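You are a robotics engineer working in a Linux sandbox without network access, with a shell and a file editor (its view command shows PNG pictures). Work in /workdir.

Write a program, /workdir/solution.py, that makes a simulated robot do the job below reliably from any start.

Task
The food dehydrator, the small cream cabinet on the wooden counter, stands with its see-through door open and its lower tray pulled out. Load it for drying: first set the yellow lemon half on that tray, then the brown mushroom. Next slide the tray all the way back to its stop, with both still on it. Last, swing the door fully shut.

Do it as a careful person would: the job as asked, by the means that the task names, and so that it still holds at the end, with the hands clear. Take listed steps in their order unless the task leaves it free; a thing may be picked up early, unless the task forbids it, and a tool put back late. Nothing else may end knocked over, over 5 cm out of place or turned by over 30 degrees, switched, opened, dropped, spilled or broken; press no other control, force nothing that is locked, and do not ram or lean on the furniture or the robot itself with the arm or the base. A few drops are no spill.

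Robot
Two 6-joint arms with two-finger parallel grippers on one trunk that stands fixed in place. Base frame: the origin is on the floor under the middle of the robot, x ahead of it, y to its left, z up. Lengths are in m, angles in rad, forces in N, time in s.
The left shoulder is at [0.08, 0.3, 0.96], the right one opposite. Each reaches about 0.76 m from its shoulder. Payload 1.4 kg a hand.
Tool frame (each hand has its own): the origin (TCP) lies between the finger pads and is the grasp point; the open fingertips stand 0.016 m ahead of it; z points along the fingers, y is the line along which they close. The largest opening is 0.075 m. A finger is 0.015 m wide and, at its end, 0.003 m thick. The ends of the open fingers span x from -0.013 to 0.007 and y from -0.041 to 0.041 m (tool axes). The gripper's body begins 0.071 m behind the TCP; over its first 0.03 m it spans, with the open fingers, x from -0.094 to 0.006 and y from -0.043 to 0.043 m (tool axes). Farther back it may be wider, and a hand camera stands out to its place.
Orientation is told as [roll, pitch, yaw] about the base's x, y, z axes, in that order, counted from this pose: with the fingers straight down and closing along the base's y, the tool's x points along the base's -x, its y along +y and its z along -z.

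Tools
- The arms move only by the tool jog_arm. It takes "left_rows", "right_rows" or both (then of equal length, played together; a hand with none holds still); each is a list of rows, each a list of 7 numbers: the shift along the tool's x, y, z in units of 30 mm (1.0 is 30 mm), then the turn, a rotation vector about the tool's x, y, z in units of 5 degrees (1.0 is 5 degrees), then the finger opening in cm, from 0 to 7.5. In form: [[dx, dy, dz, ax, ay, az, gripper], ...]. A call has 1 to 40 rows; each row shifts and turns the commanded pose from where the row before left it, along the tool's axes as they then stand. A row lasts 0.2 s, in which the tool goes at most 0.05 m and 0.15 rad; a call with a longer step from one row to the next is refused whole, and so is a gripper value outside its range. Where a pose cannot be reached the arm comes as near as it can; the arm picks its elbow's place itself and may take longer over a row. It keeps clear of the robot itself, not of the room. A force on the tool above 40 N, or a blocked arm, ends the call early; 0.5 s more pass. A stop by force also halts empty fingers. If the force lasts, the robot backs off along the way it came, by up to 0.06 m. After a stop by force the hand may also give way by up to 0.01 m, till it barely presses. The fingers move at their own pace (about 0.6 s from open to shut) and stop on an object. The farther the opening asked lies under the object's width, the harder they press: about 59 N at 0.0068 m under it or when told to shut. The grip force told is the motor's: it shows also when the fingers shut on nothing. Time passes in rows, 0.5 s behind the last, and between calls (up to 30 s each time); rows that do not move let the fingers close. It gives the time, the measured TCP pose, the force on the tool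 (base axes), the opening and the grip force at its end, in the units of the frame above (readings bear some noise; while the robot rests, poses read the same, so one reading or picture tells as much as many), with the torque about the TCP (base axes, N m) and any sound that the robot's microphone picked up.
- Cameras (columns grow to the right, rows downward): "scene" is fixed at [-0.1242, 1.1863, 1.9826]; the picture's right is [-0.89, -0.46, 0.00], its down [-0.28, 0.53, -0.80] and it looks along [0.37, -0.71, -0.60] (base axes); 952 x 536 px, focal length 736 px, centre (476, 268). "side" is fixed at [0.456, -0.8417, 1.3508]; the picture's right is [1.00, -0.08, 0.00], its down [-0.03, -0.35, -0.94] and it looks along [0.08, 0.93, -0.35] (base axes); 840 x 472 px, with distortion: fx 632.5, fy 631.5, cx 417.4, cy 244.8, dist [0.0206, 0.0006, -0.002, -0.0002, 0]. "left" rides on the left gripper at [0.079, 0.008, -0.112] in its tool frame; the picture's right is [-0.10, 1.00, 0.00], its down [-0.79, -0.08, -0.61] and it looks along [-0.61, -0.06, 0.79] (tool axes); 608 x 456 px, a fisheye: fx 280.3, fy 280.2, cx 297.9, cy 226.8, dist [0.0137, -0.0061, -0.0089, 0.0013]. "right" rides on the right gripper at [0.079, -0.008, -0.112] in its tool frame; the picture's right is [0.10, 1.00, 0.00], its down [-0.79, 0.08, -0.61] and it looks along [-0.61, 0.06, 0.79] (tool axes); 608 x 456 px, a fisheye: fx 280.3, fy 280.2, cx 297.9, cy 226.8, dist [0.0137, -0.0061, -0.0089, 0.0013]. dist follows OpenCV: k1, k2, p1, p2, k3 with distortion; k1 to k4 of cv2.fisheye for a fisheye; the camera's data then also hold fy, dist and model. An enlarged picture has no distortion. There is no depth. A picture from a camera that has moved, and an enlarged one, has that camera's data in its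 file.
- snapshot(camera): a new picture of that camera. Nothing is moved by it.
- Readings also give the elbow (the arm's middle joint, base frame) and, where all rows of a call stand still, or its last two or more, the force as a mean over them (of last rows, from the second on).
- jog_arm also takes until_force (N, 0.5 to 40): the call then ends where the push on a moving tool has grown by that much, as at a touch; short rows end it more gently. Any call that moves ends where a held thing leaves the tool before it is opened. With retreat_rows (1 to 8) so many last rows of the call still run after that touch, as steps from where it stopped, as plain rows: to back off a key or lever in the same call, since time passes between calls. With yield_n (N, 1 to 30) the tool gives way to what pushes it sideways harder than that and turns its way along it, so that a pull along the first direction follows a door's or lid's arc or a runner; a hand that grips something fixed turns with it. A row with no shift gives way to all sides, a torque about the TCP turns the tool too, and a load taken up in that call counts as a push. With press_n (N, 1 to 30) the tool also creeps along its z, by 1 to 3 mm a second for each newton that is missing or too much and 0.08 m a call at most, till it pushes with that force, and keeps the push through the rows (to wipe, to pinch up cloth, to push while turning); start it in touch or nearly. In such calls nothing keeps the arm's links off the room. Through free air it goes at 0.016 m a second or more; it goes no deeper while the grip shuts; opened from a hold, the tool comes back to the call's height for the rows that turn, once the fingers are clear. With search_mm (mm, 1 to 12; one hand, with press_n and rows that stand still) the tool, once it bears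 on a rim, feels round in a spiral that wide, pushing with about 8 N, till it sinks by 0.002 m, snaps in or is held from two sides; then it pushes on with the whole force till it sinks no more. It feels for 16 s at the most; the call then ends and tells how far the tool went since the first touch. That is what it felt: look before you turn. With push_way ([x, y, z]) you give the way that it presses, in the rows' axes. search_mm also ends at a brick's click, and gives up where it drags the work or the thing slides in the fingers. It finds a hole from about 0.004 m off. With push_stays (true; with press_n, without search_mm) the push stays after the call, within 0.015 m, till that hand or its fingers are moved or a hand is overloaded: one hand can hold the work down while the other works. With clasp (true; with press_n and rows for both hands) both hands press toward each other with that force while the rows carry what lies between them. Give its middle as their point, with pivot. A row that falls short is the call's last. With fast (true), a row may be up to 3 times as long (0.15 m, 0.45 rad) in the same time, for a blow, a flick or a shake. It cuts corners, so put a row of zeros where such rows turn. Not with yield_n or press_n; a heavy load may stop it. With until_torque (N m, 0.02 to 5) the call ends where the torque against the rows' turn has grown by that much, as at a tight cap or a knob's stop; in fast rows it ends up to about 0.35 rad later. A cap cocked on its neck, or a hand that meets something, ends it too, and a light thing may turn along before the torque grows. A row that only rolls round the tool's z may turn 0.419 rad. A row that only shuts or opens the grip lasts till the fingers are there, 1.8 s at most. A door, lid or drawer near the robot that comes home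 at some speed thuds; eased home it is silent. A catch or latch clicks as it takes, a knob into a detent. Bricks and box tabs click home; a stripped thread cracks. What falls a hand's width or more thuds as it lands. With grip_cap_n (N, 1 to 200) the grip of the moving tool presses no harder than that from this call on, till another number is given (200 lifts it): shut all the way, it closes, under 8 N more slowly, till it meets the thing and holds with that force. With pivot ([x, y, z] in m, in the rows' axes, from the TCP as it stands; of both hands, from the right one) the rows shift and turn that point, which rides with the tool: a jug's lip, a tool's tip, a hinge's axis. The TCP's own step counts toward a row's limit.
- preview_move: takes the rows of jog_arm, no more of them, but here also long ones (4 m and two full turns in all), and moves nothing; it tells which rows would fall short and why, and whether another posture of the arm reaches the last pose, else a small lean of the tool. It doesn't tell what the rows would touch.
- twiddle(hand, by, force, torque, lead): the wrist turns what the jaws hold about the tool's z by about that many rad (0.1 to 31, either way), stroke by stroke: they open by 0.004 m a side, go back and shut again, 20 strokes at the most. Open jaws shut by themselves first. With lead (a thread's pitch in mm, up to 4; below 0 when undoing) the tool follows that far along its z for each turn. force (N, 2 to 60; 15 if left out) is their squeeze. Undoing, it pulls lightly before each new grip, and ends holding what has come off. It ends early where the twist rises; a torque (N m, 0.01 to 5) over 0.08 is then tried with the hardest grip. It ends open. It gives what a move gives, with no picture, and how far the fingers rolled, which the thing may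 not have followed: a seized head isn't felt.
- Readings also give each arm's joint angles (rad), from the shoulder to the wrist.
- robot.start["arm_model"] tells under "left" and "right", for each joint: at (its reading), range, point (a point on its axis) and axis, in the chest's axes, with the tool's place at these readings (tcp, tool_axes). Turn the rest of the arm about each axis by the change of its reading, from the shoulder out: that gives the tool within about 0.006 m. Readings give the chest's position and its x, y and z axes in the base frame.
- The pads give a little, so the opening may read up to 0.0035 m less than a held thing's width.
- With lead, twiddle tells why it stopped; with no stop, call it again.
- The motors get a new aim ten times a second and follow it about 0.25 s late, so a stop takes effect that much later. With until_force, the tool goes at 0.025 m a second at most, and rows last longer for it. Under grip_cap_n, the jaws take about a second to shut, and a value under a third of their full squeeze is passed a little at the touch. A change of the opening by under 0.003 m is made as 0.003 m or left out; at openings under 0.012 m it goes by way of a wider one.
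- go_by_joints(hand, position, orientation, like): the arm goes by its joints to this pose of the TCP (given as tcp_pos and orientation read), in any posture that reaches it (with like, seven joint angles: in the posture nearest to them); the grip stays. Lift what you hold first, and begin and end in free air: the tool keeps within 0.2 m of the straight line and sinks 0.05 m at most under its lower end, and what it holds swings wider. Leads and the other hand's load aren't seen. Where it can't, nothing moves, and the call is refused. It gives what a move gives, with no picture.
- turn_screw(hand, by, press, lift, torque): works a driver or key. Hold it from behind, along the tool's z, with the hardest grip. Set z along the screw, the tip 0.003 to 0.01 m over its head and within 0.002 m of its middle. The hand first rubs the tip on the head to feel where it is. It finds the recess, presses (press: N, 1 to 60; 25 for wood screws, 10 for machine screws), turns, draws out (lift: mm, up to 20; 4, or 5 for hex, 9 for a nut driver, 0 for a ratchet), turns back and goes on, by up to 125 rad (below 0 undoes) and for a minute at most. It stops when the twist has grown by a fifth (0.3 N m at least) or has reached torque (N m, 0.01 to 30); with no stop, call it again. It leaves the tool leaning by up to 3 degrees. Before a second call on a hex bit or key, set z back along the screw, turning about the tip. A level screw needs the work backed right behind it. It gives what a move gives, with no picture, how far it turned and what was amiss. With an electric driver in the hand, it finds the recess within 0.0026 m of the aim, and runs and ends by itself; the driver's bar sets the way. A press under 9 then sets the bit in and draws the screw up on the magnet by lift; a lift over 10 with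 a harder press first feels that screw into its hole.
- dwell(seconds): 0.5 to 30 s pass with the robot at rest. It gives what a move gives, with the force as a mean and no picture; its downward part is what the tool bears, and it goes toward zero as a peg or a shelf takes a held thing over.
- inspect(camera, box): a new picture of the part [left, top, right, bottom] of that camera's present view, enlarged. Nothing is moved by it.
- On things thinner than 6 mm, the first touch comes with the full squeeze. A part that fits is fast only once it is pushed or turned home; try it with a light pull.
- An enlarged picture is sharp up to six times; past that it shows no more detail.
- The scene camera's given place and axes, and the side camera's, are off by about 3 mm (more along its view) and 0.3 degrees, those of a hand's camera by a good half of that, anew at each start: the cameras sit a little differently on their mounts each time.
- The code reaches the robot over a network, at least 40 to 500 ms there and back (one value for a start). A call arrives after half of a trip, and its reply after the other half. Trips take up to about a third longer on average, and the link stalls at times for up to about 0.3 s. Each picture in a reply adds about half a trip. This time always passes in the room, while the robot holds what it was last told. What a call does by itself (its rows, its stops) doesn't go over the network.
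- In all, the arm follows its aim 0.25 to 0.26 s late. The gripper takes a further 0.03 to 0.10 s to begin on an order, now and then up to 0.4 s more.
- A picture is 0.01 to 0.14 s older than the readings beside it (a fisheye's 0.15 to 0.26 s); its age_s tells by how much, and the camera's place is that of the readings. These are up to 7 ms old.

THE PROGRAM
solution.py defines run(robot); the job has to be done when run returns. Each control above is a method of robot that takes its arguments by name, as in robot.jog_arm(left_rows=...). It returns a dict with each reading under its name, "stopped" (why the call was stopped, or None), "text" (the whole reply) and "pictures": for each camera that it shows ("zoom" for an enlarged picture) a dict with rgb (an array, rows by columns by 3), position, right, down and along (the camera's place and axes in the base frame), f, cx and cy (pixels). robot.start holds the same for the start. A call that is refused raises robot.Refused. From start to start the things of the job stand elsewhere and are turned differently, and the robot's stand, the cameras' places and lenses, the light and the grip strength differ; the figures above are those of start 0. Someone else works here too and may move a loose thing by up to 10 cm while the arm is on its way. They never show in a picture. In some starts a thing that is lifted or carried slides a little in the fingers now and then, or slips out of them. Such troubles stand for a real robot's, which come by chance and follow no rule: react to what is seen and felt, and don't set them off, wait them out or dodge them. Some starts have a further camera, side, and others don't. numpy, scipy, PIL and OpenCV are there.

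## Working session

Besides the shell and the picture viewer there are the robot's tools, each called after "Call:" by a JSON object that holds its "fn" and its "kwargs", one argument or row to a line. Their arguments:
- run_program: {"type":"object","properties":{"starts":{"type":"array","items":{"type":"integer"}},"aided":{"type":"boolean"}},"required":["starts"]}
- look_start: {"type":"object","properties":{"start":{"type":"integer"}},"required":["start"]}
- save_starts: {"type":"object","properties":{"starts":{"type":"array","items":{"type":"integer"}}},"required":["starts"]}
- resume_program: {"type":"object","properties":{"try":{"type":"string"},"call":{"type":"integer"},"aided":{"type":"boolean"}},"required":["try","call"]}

Start 0 reads:
time: 0.0
left_tcp_pos: [0.3067, 0.2981, 0.8849]
left_orientation: [-0.007, -0.005, -0.009]
left_wrist_force: [-0.8, -1.5, 0.0]
left_wrist_torque: [-0.01, 0.0, 0.02]
left_grip_width: 0.0749
left_gripper_force: 0.0
left_joint angles: [0.003, 0.138, 0.0, 2.065, 0.934, 1.564, -0.005]
left_elbow: [0.1161, 0.2999, 1.222]
right_tcp_pos: [0.3965, -0.3013, 0.8842]
right_orientation: [0.002, 0.002, 0.002]
right_wrist_force: [-0.4, -0.6, -0.6]
right_wrist_torque: [-0.02, 0.03, -0.05]
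right_grip_width: 0.0749
right_gripper_force: 0.0
right_joint angles: [-0.005, 0.468, 0.0, 1.628, 1.047, 1.569, -0.005]
right_elbow: [0.199, -0.3009, 1.1961]
chest position: [-0.0, 0.0, 0.96]
chest axes: [[1.0, 0.0, 0.0], [0.0, 1.0, 0.0], [0.0, 0.0, 1.0]]
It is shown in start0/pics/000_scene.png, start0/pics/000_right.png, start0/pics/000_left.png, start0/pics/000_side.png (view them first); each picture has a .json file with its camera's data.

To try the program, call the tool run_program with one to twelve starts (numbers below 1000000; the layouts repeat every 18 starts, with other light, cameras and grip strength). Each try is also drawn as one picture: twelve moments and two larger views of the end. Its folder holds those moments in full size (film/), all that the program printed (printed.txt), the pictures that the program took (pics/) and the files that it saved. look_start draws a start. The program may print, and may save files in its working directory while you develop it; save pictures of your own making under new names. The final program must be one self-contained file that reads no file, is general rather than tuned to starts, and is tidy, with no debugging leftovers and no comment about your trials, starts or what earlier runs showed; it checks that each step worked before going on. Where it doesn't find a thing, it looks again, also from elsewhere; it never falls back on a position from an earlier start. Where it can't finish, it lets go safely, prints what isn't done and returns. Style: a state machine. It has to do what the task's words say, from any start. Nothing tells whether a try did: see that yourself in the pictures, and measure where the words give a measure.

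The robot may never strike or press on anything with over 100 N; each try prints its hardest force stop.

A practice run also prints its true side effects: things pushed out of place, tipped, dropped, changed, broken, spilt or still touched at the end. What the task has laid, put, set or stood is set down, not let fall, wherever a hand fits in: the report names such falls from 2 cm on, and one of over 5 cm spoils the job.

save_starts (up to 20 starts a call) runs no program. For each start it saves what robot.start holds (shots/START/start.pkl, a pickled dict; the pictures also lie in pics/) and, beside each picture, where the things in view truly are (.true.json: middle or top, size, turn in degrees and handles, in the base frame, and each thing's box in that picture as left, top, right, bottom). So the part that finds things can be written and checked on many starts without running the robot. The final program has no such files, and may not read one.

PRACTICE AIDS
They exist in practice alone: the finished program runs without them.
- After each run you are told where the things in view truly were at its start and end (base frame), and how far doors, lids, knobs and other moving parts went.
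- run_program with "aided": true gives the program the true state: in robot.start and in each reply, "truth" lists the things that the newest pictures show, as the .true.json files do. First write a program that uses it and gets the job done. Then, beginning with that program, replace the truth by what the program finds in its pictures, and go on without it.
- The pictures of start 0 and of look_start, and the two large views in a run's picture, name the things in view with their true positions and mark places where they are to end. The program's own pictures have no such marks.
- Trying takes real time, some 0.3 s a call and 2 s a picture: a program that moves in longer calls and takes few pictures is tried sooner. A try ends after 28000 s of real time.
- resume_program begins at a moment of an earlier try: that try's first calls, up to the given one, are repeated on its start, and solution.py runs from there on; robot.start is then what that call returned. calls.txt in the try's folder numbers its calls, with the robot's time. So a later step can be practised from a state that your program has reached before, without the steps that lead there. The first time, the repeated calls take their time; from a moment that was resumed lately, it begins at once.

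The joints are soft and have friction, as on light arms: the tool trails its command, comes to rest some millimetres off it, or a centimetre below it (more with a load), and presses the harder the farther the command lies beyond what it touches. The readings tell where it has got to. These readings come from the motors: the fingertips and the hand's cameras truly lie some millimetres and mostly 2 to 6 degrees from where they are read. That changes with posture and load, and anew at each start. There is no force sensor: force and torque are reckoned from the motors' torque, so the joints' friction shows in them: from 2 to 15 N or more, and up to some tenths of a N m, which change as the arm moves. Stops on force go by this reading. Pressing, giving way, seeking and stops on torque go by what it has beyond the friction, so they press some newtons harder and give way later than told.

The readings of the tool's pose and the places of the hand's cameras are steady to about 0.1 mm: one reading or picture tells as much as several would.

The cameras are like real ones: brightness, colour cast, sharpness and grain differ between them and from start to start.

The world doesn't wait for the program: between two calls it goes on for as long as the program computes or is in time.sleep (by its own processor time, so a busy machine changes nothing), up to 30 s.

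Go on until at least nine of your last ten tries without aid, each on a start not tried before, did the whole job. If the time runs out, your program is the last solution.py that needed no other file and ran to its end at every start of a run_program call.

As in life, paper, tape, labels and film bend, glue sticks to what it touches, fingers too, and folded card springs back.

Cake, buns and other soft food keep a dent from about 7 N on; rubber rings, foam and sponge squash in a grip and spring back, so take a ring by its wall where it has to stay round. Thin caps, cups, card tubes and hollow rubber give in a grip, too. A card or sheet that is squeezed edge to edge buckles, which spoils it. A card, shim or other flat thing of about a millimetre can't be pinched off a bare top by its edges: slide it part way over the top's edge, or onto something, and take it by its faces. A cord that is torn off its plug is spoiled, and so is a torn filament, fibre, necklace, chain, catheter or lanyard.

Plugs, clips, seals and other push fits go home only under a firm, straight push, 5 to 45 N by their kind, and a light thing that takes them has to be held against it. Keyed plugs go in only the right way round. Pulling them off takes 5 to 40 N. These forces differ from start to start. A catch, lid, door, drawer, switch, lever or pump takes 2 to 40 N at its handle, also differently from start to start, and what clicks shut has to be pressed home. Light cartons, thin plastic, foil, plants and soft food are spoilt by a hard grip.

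```bash
cd /workdir; ls -laR . | head -50; cat start0/pics/*.json; nproc; free -g; python3 -c "import numpy, scipy, cv2, PIL, sys; print(sys.version, numpy.__version__, scipy.__version__, cv2.__version__)"
```

```text
.:
total 16
drwxr-xr-x  4 agent agent 4096 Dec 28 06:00 .
drwxr-xr-x 22 root  root  4096 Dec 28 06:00 ..
drwxr-xr-x  2 agent agent 4096 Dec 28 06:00 pics
drwxr-xr-x  3 agent agent 4096 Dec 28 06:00 start0

./pics:
total 8
drwxr-xr-x 2 agent agent 4096 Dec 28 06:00 .
drwxr-xr-x 4 agent agent 4096 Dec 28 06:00 ..

./start0:
total 12
drwxr-xr-x 3 agent agent 4096 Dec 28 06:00 .
drwxr-xr-x 4 agent agent 4096 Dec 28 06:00 ..
drwxr-xr-x 2 agent agent 4096 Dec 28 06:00 pics

./start0/pics:
total 2020
drwxr-xr-x 2 agent agent   4096 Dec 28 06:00 .
drwxr-xr-x 3 agent agent   4096 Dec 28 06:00 ..
-rw-r--r-- 1 agent agent    274 Jan  1  1970 000_left.json
-rw-r--r-- 1 agent agent 401827 Jan  1  1970 000_left.png
-rw-r--r-- 1 agent agent    275 Jan  1  1970 000_right.json
-rw-r--r-- 1 agent agent 436210 Jan  1  1970 000_right.png
-rw-r--r-- 1 agent agent    200 Jan  1  1970 000_scene.json
-rw-r--r-- 1 agent agent 695194 Jan  1  1970 000_scene.png
-rw-r--r-- 1 agent agent    276 Jan  1  1970 000_side.json
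-rw-r--r-- 1 agent agent 503065 Jan  1  1970 000_side.png
{"position": [0.2272, 0.3075, 0.9968], "right": [0.1091, 0.994, -0.0047], "down": [0.7824, -0.0829, 0.6172], "along": [0.6132, -0.071, -0.7868], "f": 280.3, "cx": 297.9, "cy": 226.8, "fy": 280.2, "dist": [0.0137, -0.0061, -0.0089, 0.0013], "model": "fisheye", "age_s": 0.24}{"position": [0.3177, -0.3092, 0.9972], "right": [-0.0965, 0.9953, 0.0039], "down": [0.7883, 0.0741, 0.6109], "along": [0.6077, 0.062, -0.7917], "f": 280.3, "cx": 297.9, "cy": 226.8, "fy": 280.2, "dist": [0.0137, -0.0061, -0.0089, 0.0013], "model": "fisheye", "age_s": 0.261}{"position": [-0.1242, 1.1863, 1.9826], "right": [-0.8855, -0.4647, 0.0], "down": [-0.2797, 0.5329, -0.7986], "along": [0.3711, -0.7072, -0.6018], "f": 736.3, "cx": 476.0, "cy": 268.0, "age_s": 0.077}{"position": [0.456, -0.8417, 1.3508], "right": [0.9965, -0.0834, 0.0], "down": [-0.0292, -0.3486, -0.9368], "along": [0.0781, 0.9335, -0.3499], "f": 632.5, "cx": 417.4, "cy": 244.8, "fy": 631.5, "dist": [0.0206, 0.0006, -0.002, -0.0002, 0], "model": "radial", "age_s": 0.066}2
               total        used        free      shared  buff/cache   available
Mem:               3           0           3           0           0           3
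Swap:              0           0           0
3.13.15 (main, Aug  5 2026, 12:25:43) [GCC 15.3.0] 2.3.5 1.16.1 4.12.0
```

View /workdir/start0/pics/000_scene.png

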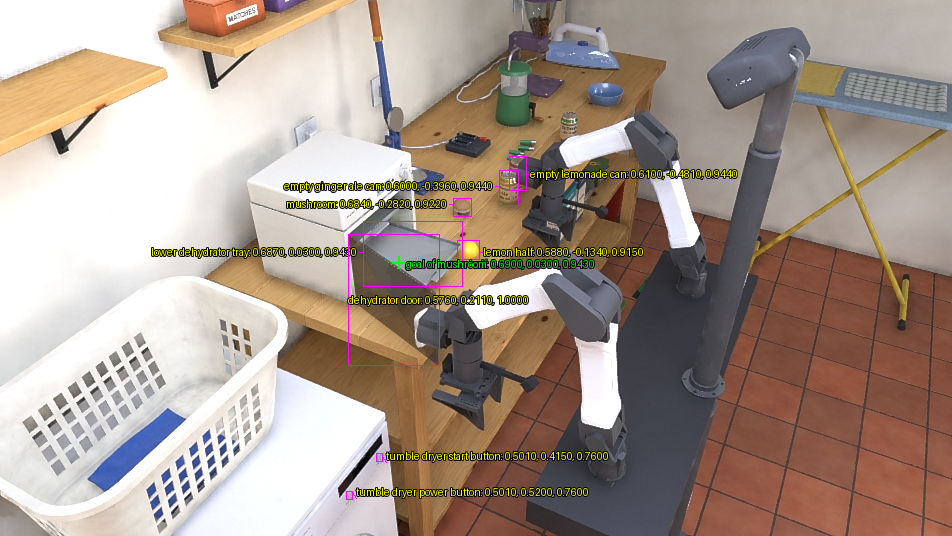

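View /workdir/start0/pics/000_right.png

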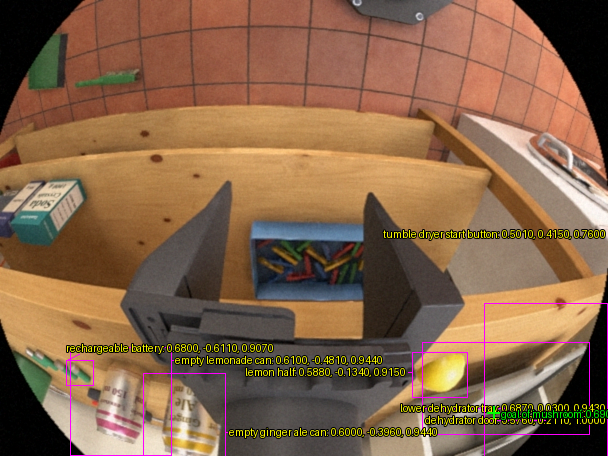

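View /workdir/start0/pics/000_left.png

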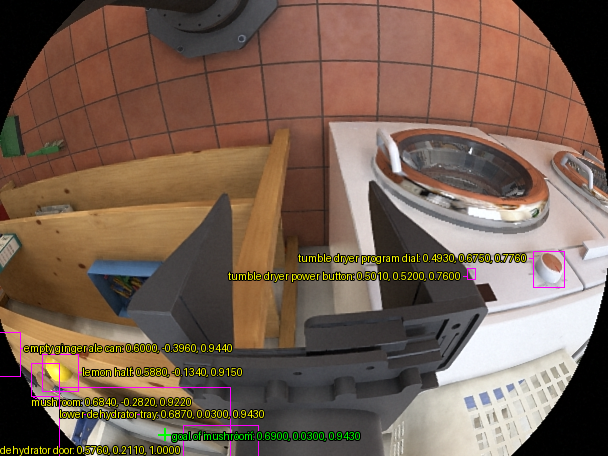

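View /workdir/start0/pics/000_side.png

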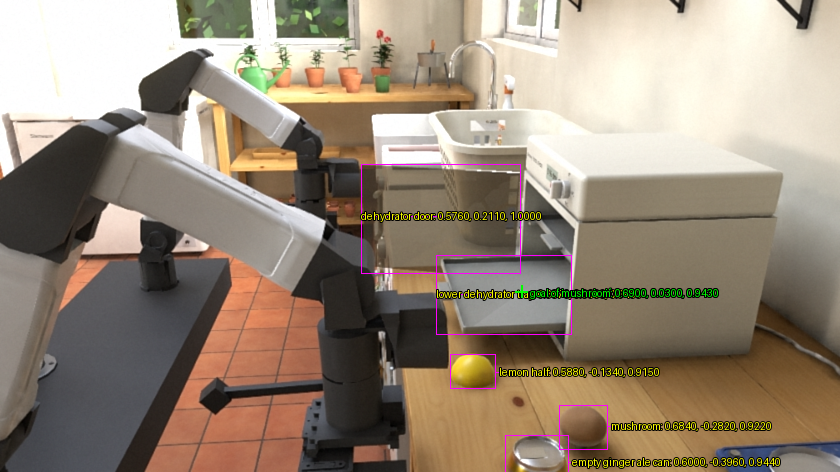

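Call:
{"fn": "save_starts", "kwargs": {
  "starts": [0,1,2,3,4,5,6,7,8,9,10,11,12,13,14,15,16,17]
}}

```text
shots/0: start.pkl, pics/000_scene.true.json, pics/000_right.true.json, pics/000_left.true.json, pics/000_side.true.json
shots/1: start.pkl, pics/000_scene.true.json, pics/000_right.true.json, pics/000_left.true.json, pics/000_side.true.json
shots/2: start.pkl, pics/000_scene.true.json, pics/000_right.true.json, pics/000_left.true.json, pics/000_side.true.json
shots/3: start.pkl, pics/000_scene.true.json, pics/000_right.true.json, pics/000_left.true.json, pics/000_side.true.json
shots/4: start.pkl, pics/000_scene.true.json, pics/000_right.true.json, pics/000_left.true.json, pics/000_side.true.json
shots/5: start.pkl, pics/000_scene.true.json, pics/000_right.true.json, pics/000_left.true.json, pics/000_side.true.json
shots/6: start.pkl, pics/000_scene.true.json, pics/000_right.true.json, pics/000_left.true.json, pics/000_side.true.json
shots/7: start.pkl, pics/000_scene.true.json, pics/000_right.true.json, pics/000_left.true.json, pics/000_side.true.json
shots/8: start.pkl, pics/000_scene.true.json, pics/000_right.true.json, pics/000_left.true.json, pics/000_side.true.json
shots/9: start.pkl, pics/000_scene.true.json, pics/000_right.true.json, pics/000_left.true.json, pics/000_side.true.json
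shots/10: start.pkl, pics/000_scene.true.json, pics/000_right.true.json, pics/000_left.true.json, pics/000_side.true.json
shots/11: start.pkl, pics/000_scene.true.json, pics/000_right.true.json, pics/000_left.true.json, pics/000_side.true.json
shots/12: start.pkl, pics/000_scene.true.json, pics/000_right.true.json, pics/000_left.true.json, pics/000_side.true.json
shots/13: start.pkl, pics/000_scene.true.json, pics/000_right.true.json, pics/000_left.true.json, pics/000_side.true.json
shots/14: start.pkl, pics/000_scene.true.json, pics/000_right.true.json, pics/000_left.true.json, pics/000_side.true.json
shots/15: start.pkl, pics/000_scene.true.json, pics/000_right.true.json, pics/000_left.true.json, pics/000_side.true.json
shots/16: start.pkl, pics/000_scene.true.json, pics/000_right.true.json, pics/000_left.true.json, pics/000_side.true.json
shots/17: start.pkl, pics/000_scene.true.json, pics/000_right.true.json, pics/000_left.true.json, pics/000_side.true.json
```

```bash
cd /workdir; ls shots/0 shots/0/pics; cat shots/0/pics/000_scene.true.json; echo; cat shots/0/pics/000_side.true.json; python3 -c "
import pickle, pprint
s=pickle.load(open('shots/0/start.pkl','rb'))
for k,v in s.items():
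    if k=='pictures':
        for c,p in v.items(): print(c,{a:(b if a!='rgb' else b.shape) for a,b in p.items()})
    else: print(k, v)
"
```

```text
shots/0:
pics
start.pkl

shots/0/pics:
000_left.json
000_left.png
000_left.true.json
000_right.json
000_right.png
000_right.true.json
000_scene.json
000_scene.png
000_scene.true.json
000_side.json
000_side.png
000_side.true.json
{"time_s": 0.0, "things": [{"name": "lemon half", "centre": [0.588, -0.134, 0.915], "size": [0.058, 0.058, 0.03], "yaw": -30.0, "tilt": 0, "foot_top_z": [0.9, 0.93], "box": [457, 240, 479, 259]}, {"name": "lower dehydrator tray mesh", "top": [0.69, 0.03, 0.943], "size": [0.22, 0.19], "yaw": -90.0}, {"name": "mushroom", "centre": [0.684, -0.282, 0.922], "size": [0.05, 0.05, 0.044], "yaw": -33.0, "tilt": 0, "foot_top_z": [0.9, 0.944], "box": [453, 198, 471, 216]}, {"name": "lower dehydrator tray", "centre": [0.687, 0.03, 0.943], "handles": [[0.569, 0.03, 0.948]], "moves": "slides", "axis": [-1.0, 0.0, 0.0], "now": 0.16, "shut_open": [0.0, 0.17], "box": [363, 221, 462, 286]}, {"name": "dehydrator door", "centre": [0.576, 0.211, 1.0], "handles": [[0.481, 0.273, 1.0]], "moves": "turns", "axis": [0.0, 0.0, -1.0], "pivot": [0.713, 0.168, 0.9], "now": 108.0, "shut_open": [0.0, 110.0], "box": [348, 234, 439, 365]}, {"name": "empty ginger ale can", "centre": [0.6, -0.396, 0.944], "size": [0.053, 0.053, 0.088], "yaw": -90.0, "tilt": 0, "foot_top_z": [0.9, 0.988], "box": [499, 170, 518, 205]}, {"name": "tumble dryer start button", "centre": [0.501, 0.415, 0.76], "handles": [[0.499, 0.415, 0.76]], "moves": "slides", "axis": [1.0, 0.0, 0.0], "now": -0.0, "shut_open": [0.0, 0.002], "box": [376, 453, 382, 461]}, {"name": "empty lemonade can", "centre": [0.61, -0.481, 0.944], "size": [0.053, 0.053, 0.088], "yaw":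 -90.0, "tilt": 0, "foot_top_z": [0.9, 0.988], "box": [509, 156, 526, 190]}, {"name": "tumble dryer power button", "centre": [0.501, 0.52, 0.76], "handles": [[0.499, 0.52, 0.76]], "moves": "slides", "axis": [1.0, 0.0, 0.0], "now": -0.0, "shut_open": [0.0, 0.002], "box": [346, 491, 352, 499]}, {"name": "rechargeable battery", "centre": [0.68, -0.611, 0.907], "size": [0.013, 0.05, 0.013], "yaw": -90.0, "tilt": 0, "foot_top_z": [0.9, 0.913]}, {"name": "tumble dryer program dial", "centre": [0.493, 0.675, 0.776], "handles": [[0.491, 0.675, 0.776]], "moves": "turns", "axis": [1.0, 0.0, 0.0], "pivot": [0.503, 0.675, 0.776], "now": 0.0, "shut_open": [0.0, 315.0]}]}
{"time_s": 0.0, "things": [{"name": "lemon half", "centre": [0.588, -0.134, 0.915], "size": [0.058, 0.058, 0.03], "yaw": -30.0, "tilt": 0, "foot_top_z": [0.9, 0.93], "box": [450, 354, 495, 388]}, {"name": "lower dehydrator tray mesh", "top": [0.69, 0.03, 0.943], "size": [0.22, 0.19], "yaw": -90.0}, {"name": "mushroom", "centre": [0.684, -0.282, 0.922], "size": [0.05, 0.05, 0.044], "yaw": -33.0, "tilt": 0, "foot_top_z": [0.9, 0.944], "box": [559, 405, 607, 449]}, {"name": "lower dehydrator tray", "centre": [0.687, 0.03, 0.943], "handles": [[0.569, 0.03, 0.948]], "moves": "slides", "axis": [-1.0, 0.0, 0.0], "now": 0.16, "shut_open": [0.0, 0.17], "box": [436, 255, 571, 334]}, {"name": "dehydrator door", "centre": [0.576, 0.211, 1.0], "handles": [[0.481, 0.273, 1.0]], "moves": "turns", "axis": [0.0, 0.0, -1.0], "pivot": [0.713, 0.168, 0.9], "now": 108.0, "shut_open": [0.0, 110.0], "box": [361, 164, 520, 273]}, {"name": "empty ginger ale can", "centre": [0.6, -0.396, 0.944], "size": [0.053, 0.053, 0.088], "yaw": -90.0, "tilt": 0, "foot_top_z": [0.9, 0.988], "box": [505, 435, 568, 490]}, {"name": "tumble dryer start button",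 "centre": [0.501, 0.415, 0.76], "handles": [[0.499, 0.415, 0.76]], "moves": "slides", "axis": [1.0, 0.0, 0.0], "now": -0.0, "shut_open": [0.0, 0.002]}, {"name": "empty lemonade can", "centre": [0.61, -0.481, 0.944], "size": [0.053, 0.053, 0.088], "yaw": -90.0, "tilt": 0, "foot_top_z": [0.9, 0.988]}, {"name": "tumble dryer power button", "centre": [0.501, 0.52, 0.76], "handles": [[0.499, 0.52, 0.76]], "moves": "slides", "axis": [1.0, 0.0, 0.0], "now": -0.0, "shut_open": [0.0, 0.002]}, {"name": "rechargeable battery", "centre": [0.68, -0.611, 0.907], "size": [0.013, 0.05, 0.013], "yaw": -90.0, "tilt": 0, "foot_top_z": [0.9, 0.913]}, {"name": "tumble dryer program dial", "centre": [0.493, 0.675, 0.776], "handles": [[0.491, 0.675, 0.776]], "moves": "turns", "axis": [1.0, 0.0, 0.0], "pivot": [0.503, 0.675, 0.776], "now": 0.0, "shut_open": [0.0, 315.0]}]}stopped None
text time: 0.0
left_tcp_pos: [0.3067, 0.2981, 0.8849]
left_orientation: [-0.007, -0.005, -0.009]
left_wrist_force: [-0.8, -1.5, 0.0]
left_wrist_torque: [-0.01, 0.0, 0.02]
left_grip_width: 0.0749
left_gripper_force: 0.0
left_joint angles: [0.003, 0.138, 0.0, 2.065, 0.934, 1.564, -0.005]
left_elbow: [0.1161, 0.2999, 1.222]
right_tcp_pos: [0.3965, -0.3013, 0.8842]
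right_orientation: [0.002, 0.002, 0.002]
right_wrist_force: [-0.4, -0.6, -0.6]
right_wrist_torque: [-0.02, 0.03, -0.05]
right_grip_width: 0.0749
right_gripper_force: 0.0
right_joint angles: [-0.005, 0.468, 0.0, 1.628, 1.047, 1.569, -0.005]
right_elbow: [0.199, -0.3009, 1.1961]
chest position: [-0.0, 0.0, 0.96]
chest axes: [[1.0, 0.0, 0.0], [0.0, 1.0, 0.0], [0.0, 0.0, 1.0]]
time 0.0
left_tcp_pos [0.3067, 0.2981, 0.8849]
left_orientation [-0.007, -0.005, -0.009]
left_wrist_force [-0.8, -1.5, 0.0]
left_wrist_torque [-0.01, 0.0, 0.02]
left_grip_width 0.0749
left_gripper_force 0.0
left_joint angles [0.003, 0.138, 0.0, 2.065, 0.934, 1.564, -0.005]
left_elbow [0.1161, 0.2999, 1.222]
right_tcp_pos [0.3965, -0.3013, 0.8842]
right_orientation [0.002, 0.002, 0.002]
right_wrist_force [-0.4, -0.6, -0.6]
right_wrist_torque [-0.02, 0.03, -0.05]
right_grip_width 0.0749
right_gripper_force 0.0
right_joint angles [-0.005, 0.468, 0.0, 1.628, 1.047, 1.569, -0.005]
right_elbow [0.199, -0.3009, 1.1961]
chest position [-0.0, 0.0, 0.96]
chest axes [[1.0, 0.0, 0.0], [0.0, 1.0, 0.0], [0.0, 0.0, 1.0]]
scene {'position': array([-0.1242,  1.1863,  1.9826]), 'right': array([-0.8855, -0.4647,  0.    ]), 'down': array([-0.2797,  0.5329, -0.7986]), 'along': array([ 0.3711, -0.7072, -0.6018]), 'f': 736.3, 'cx': 476.0, 'cy': 268.0, 'age_s': 0.077, 'rgb': (536, 952, 3)}
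right {'position': array([ 0.3177, -0.3092,  0.9972]), 'right': array([-0.0965,  0.9953,  0.0039]), 'down': array([0.7883, 0.0741, 0.6109]), 'along': array([ 0.6077,  0.062 , -0.7917]), 'f': 280.3, 'cx': 297.9, 'cy': 226.8, 'fy': 280.2, 'dist': array([ 0.0137, -0.0061, -0.0089,  0.0013]), 'model': 'fisheye', 'age_s': 0.261, 'rgb': (456, 608, 3)}
left {'position': array([0.2272, 0.3075, 0.9968]), 'right': array([ 0.1091,  0.994 , -0.0047]), 'down': array([ 0.7824, -0.0829,  0.6172]), 'along': array([ 0.6132, -0.071 , -0.7868]), 'f': 280.3, 'cx': 297.9, 'cy': 226.8, 'fy': 280.2, 'dist': array([ 0.0137, -0.0061, -0.0089,  0.0013]), 'model': 'fisheye', 'age_s': 0.24, 'rgb': (456, 608, 3)}
side {'position': array([ 0.456 , -0.8417,  1.3508]), 'right': array([ 0.9965, -0.0834,  0.    ]), 'down': array([-0.0292, -0.3486, -0.9368]), 'along': array([ 0.0781,  0.9335, -0.3499]), 'f': 632.5, 'cx': 417.4, 'cy': 244.8, 'fy': 631.5, 'dist': array([ 0.0206,  0.0006, -0.002 , -0.0002,  0.    ]), 'model': 'radial', 'age_s': 0.066, 'rgb': (472, 840, 3)}
arm_model {'left': {'at': [0.00384, 0.13736, 0.0, 2.06455, 0.93445, 1.56434, -0.00559], 'range': [[-2.58309, 3.01942], [-1.53589, 2.05949], [0.0, 0.0], [0.03491, 3.05433], [-1.53589, 1.53589], [0.03491, 3.10669], [-2.05949, 2.05949]], 'point': [[0.06, 0.3, -0.0409], [0.08, 0.2999, 0.0], [0.08, 0.2999, 0.0], [0.1161, 0.2998, 0.2615], [0.3493, 0.2988, 0.1654], [0.3892, 0.2987, 0.0916], [0.3499, 0.2986, 0.0561]], 'axis': [[0.0, 0.0, -1.0], [0.0039, 1.0, 0.0], [0.0, 0.0, 0.0], [0.0039, 1.0, 0.0], [0.0039, 1.0, 0.0], [1.0, -0.0039, 0.0053], [-0.0053, 0.0064, 1.0]], 'slides': [False, False, False, False, False, False, False], 'tcp': [0.3066, 0.2982, -0.0751], 'tool_axes': [[-0.9999, 0.0095, -0.0054], [0.0095, 0.9999, -0.0064], [0.0053, -0.0064,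 -1.0]]}, 'right': {'at': [-0.00436, 0.46792, 0.0, 1.62874, 1.04737, 1.56835, -0.00559], 'range': [[-2.58309, 3.01942], [-1.53589, 2.05949], [0.0, 0.0], [0.03491, 3.05433], [-1.53589, 1.53589], [0.03491, 3.10669], [-2.05949, 2.05949]], 'point': [[0.06, -0.3, -0.0409], [0.08, -0.3001, 0.0], [0.08, -0.3001, 0.0], [0.1991, -0.3006, 0.2356], [0.4411, -0.3017, 0.1645], [0.4804, -0.3019, 0.0904], [0.4408, -0.3016, 0.0552]], 'axis': [[0.0, 0.0, 1.0], [0.0044, 1.0, 0.0], [0.0, 0.0, 0.0], [0.0044, 1.0, 0.0], [0.0044, 1.0, 0.0], [-1.0, 0.0044, 0.0025], [-0.0025, 0.0024, -1.0]], 'slides': [False, False, False, False, False, False, False], 'tcp': [0.3965, -0.3013, -0.0757], 'tool_axes': [[-1.0, -0.0011, 0.0025], [-0.0011, 1.0, 0.0024], [-0.0025, 0.0024, -1.0]]}}
```

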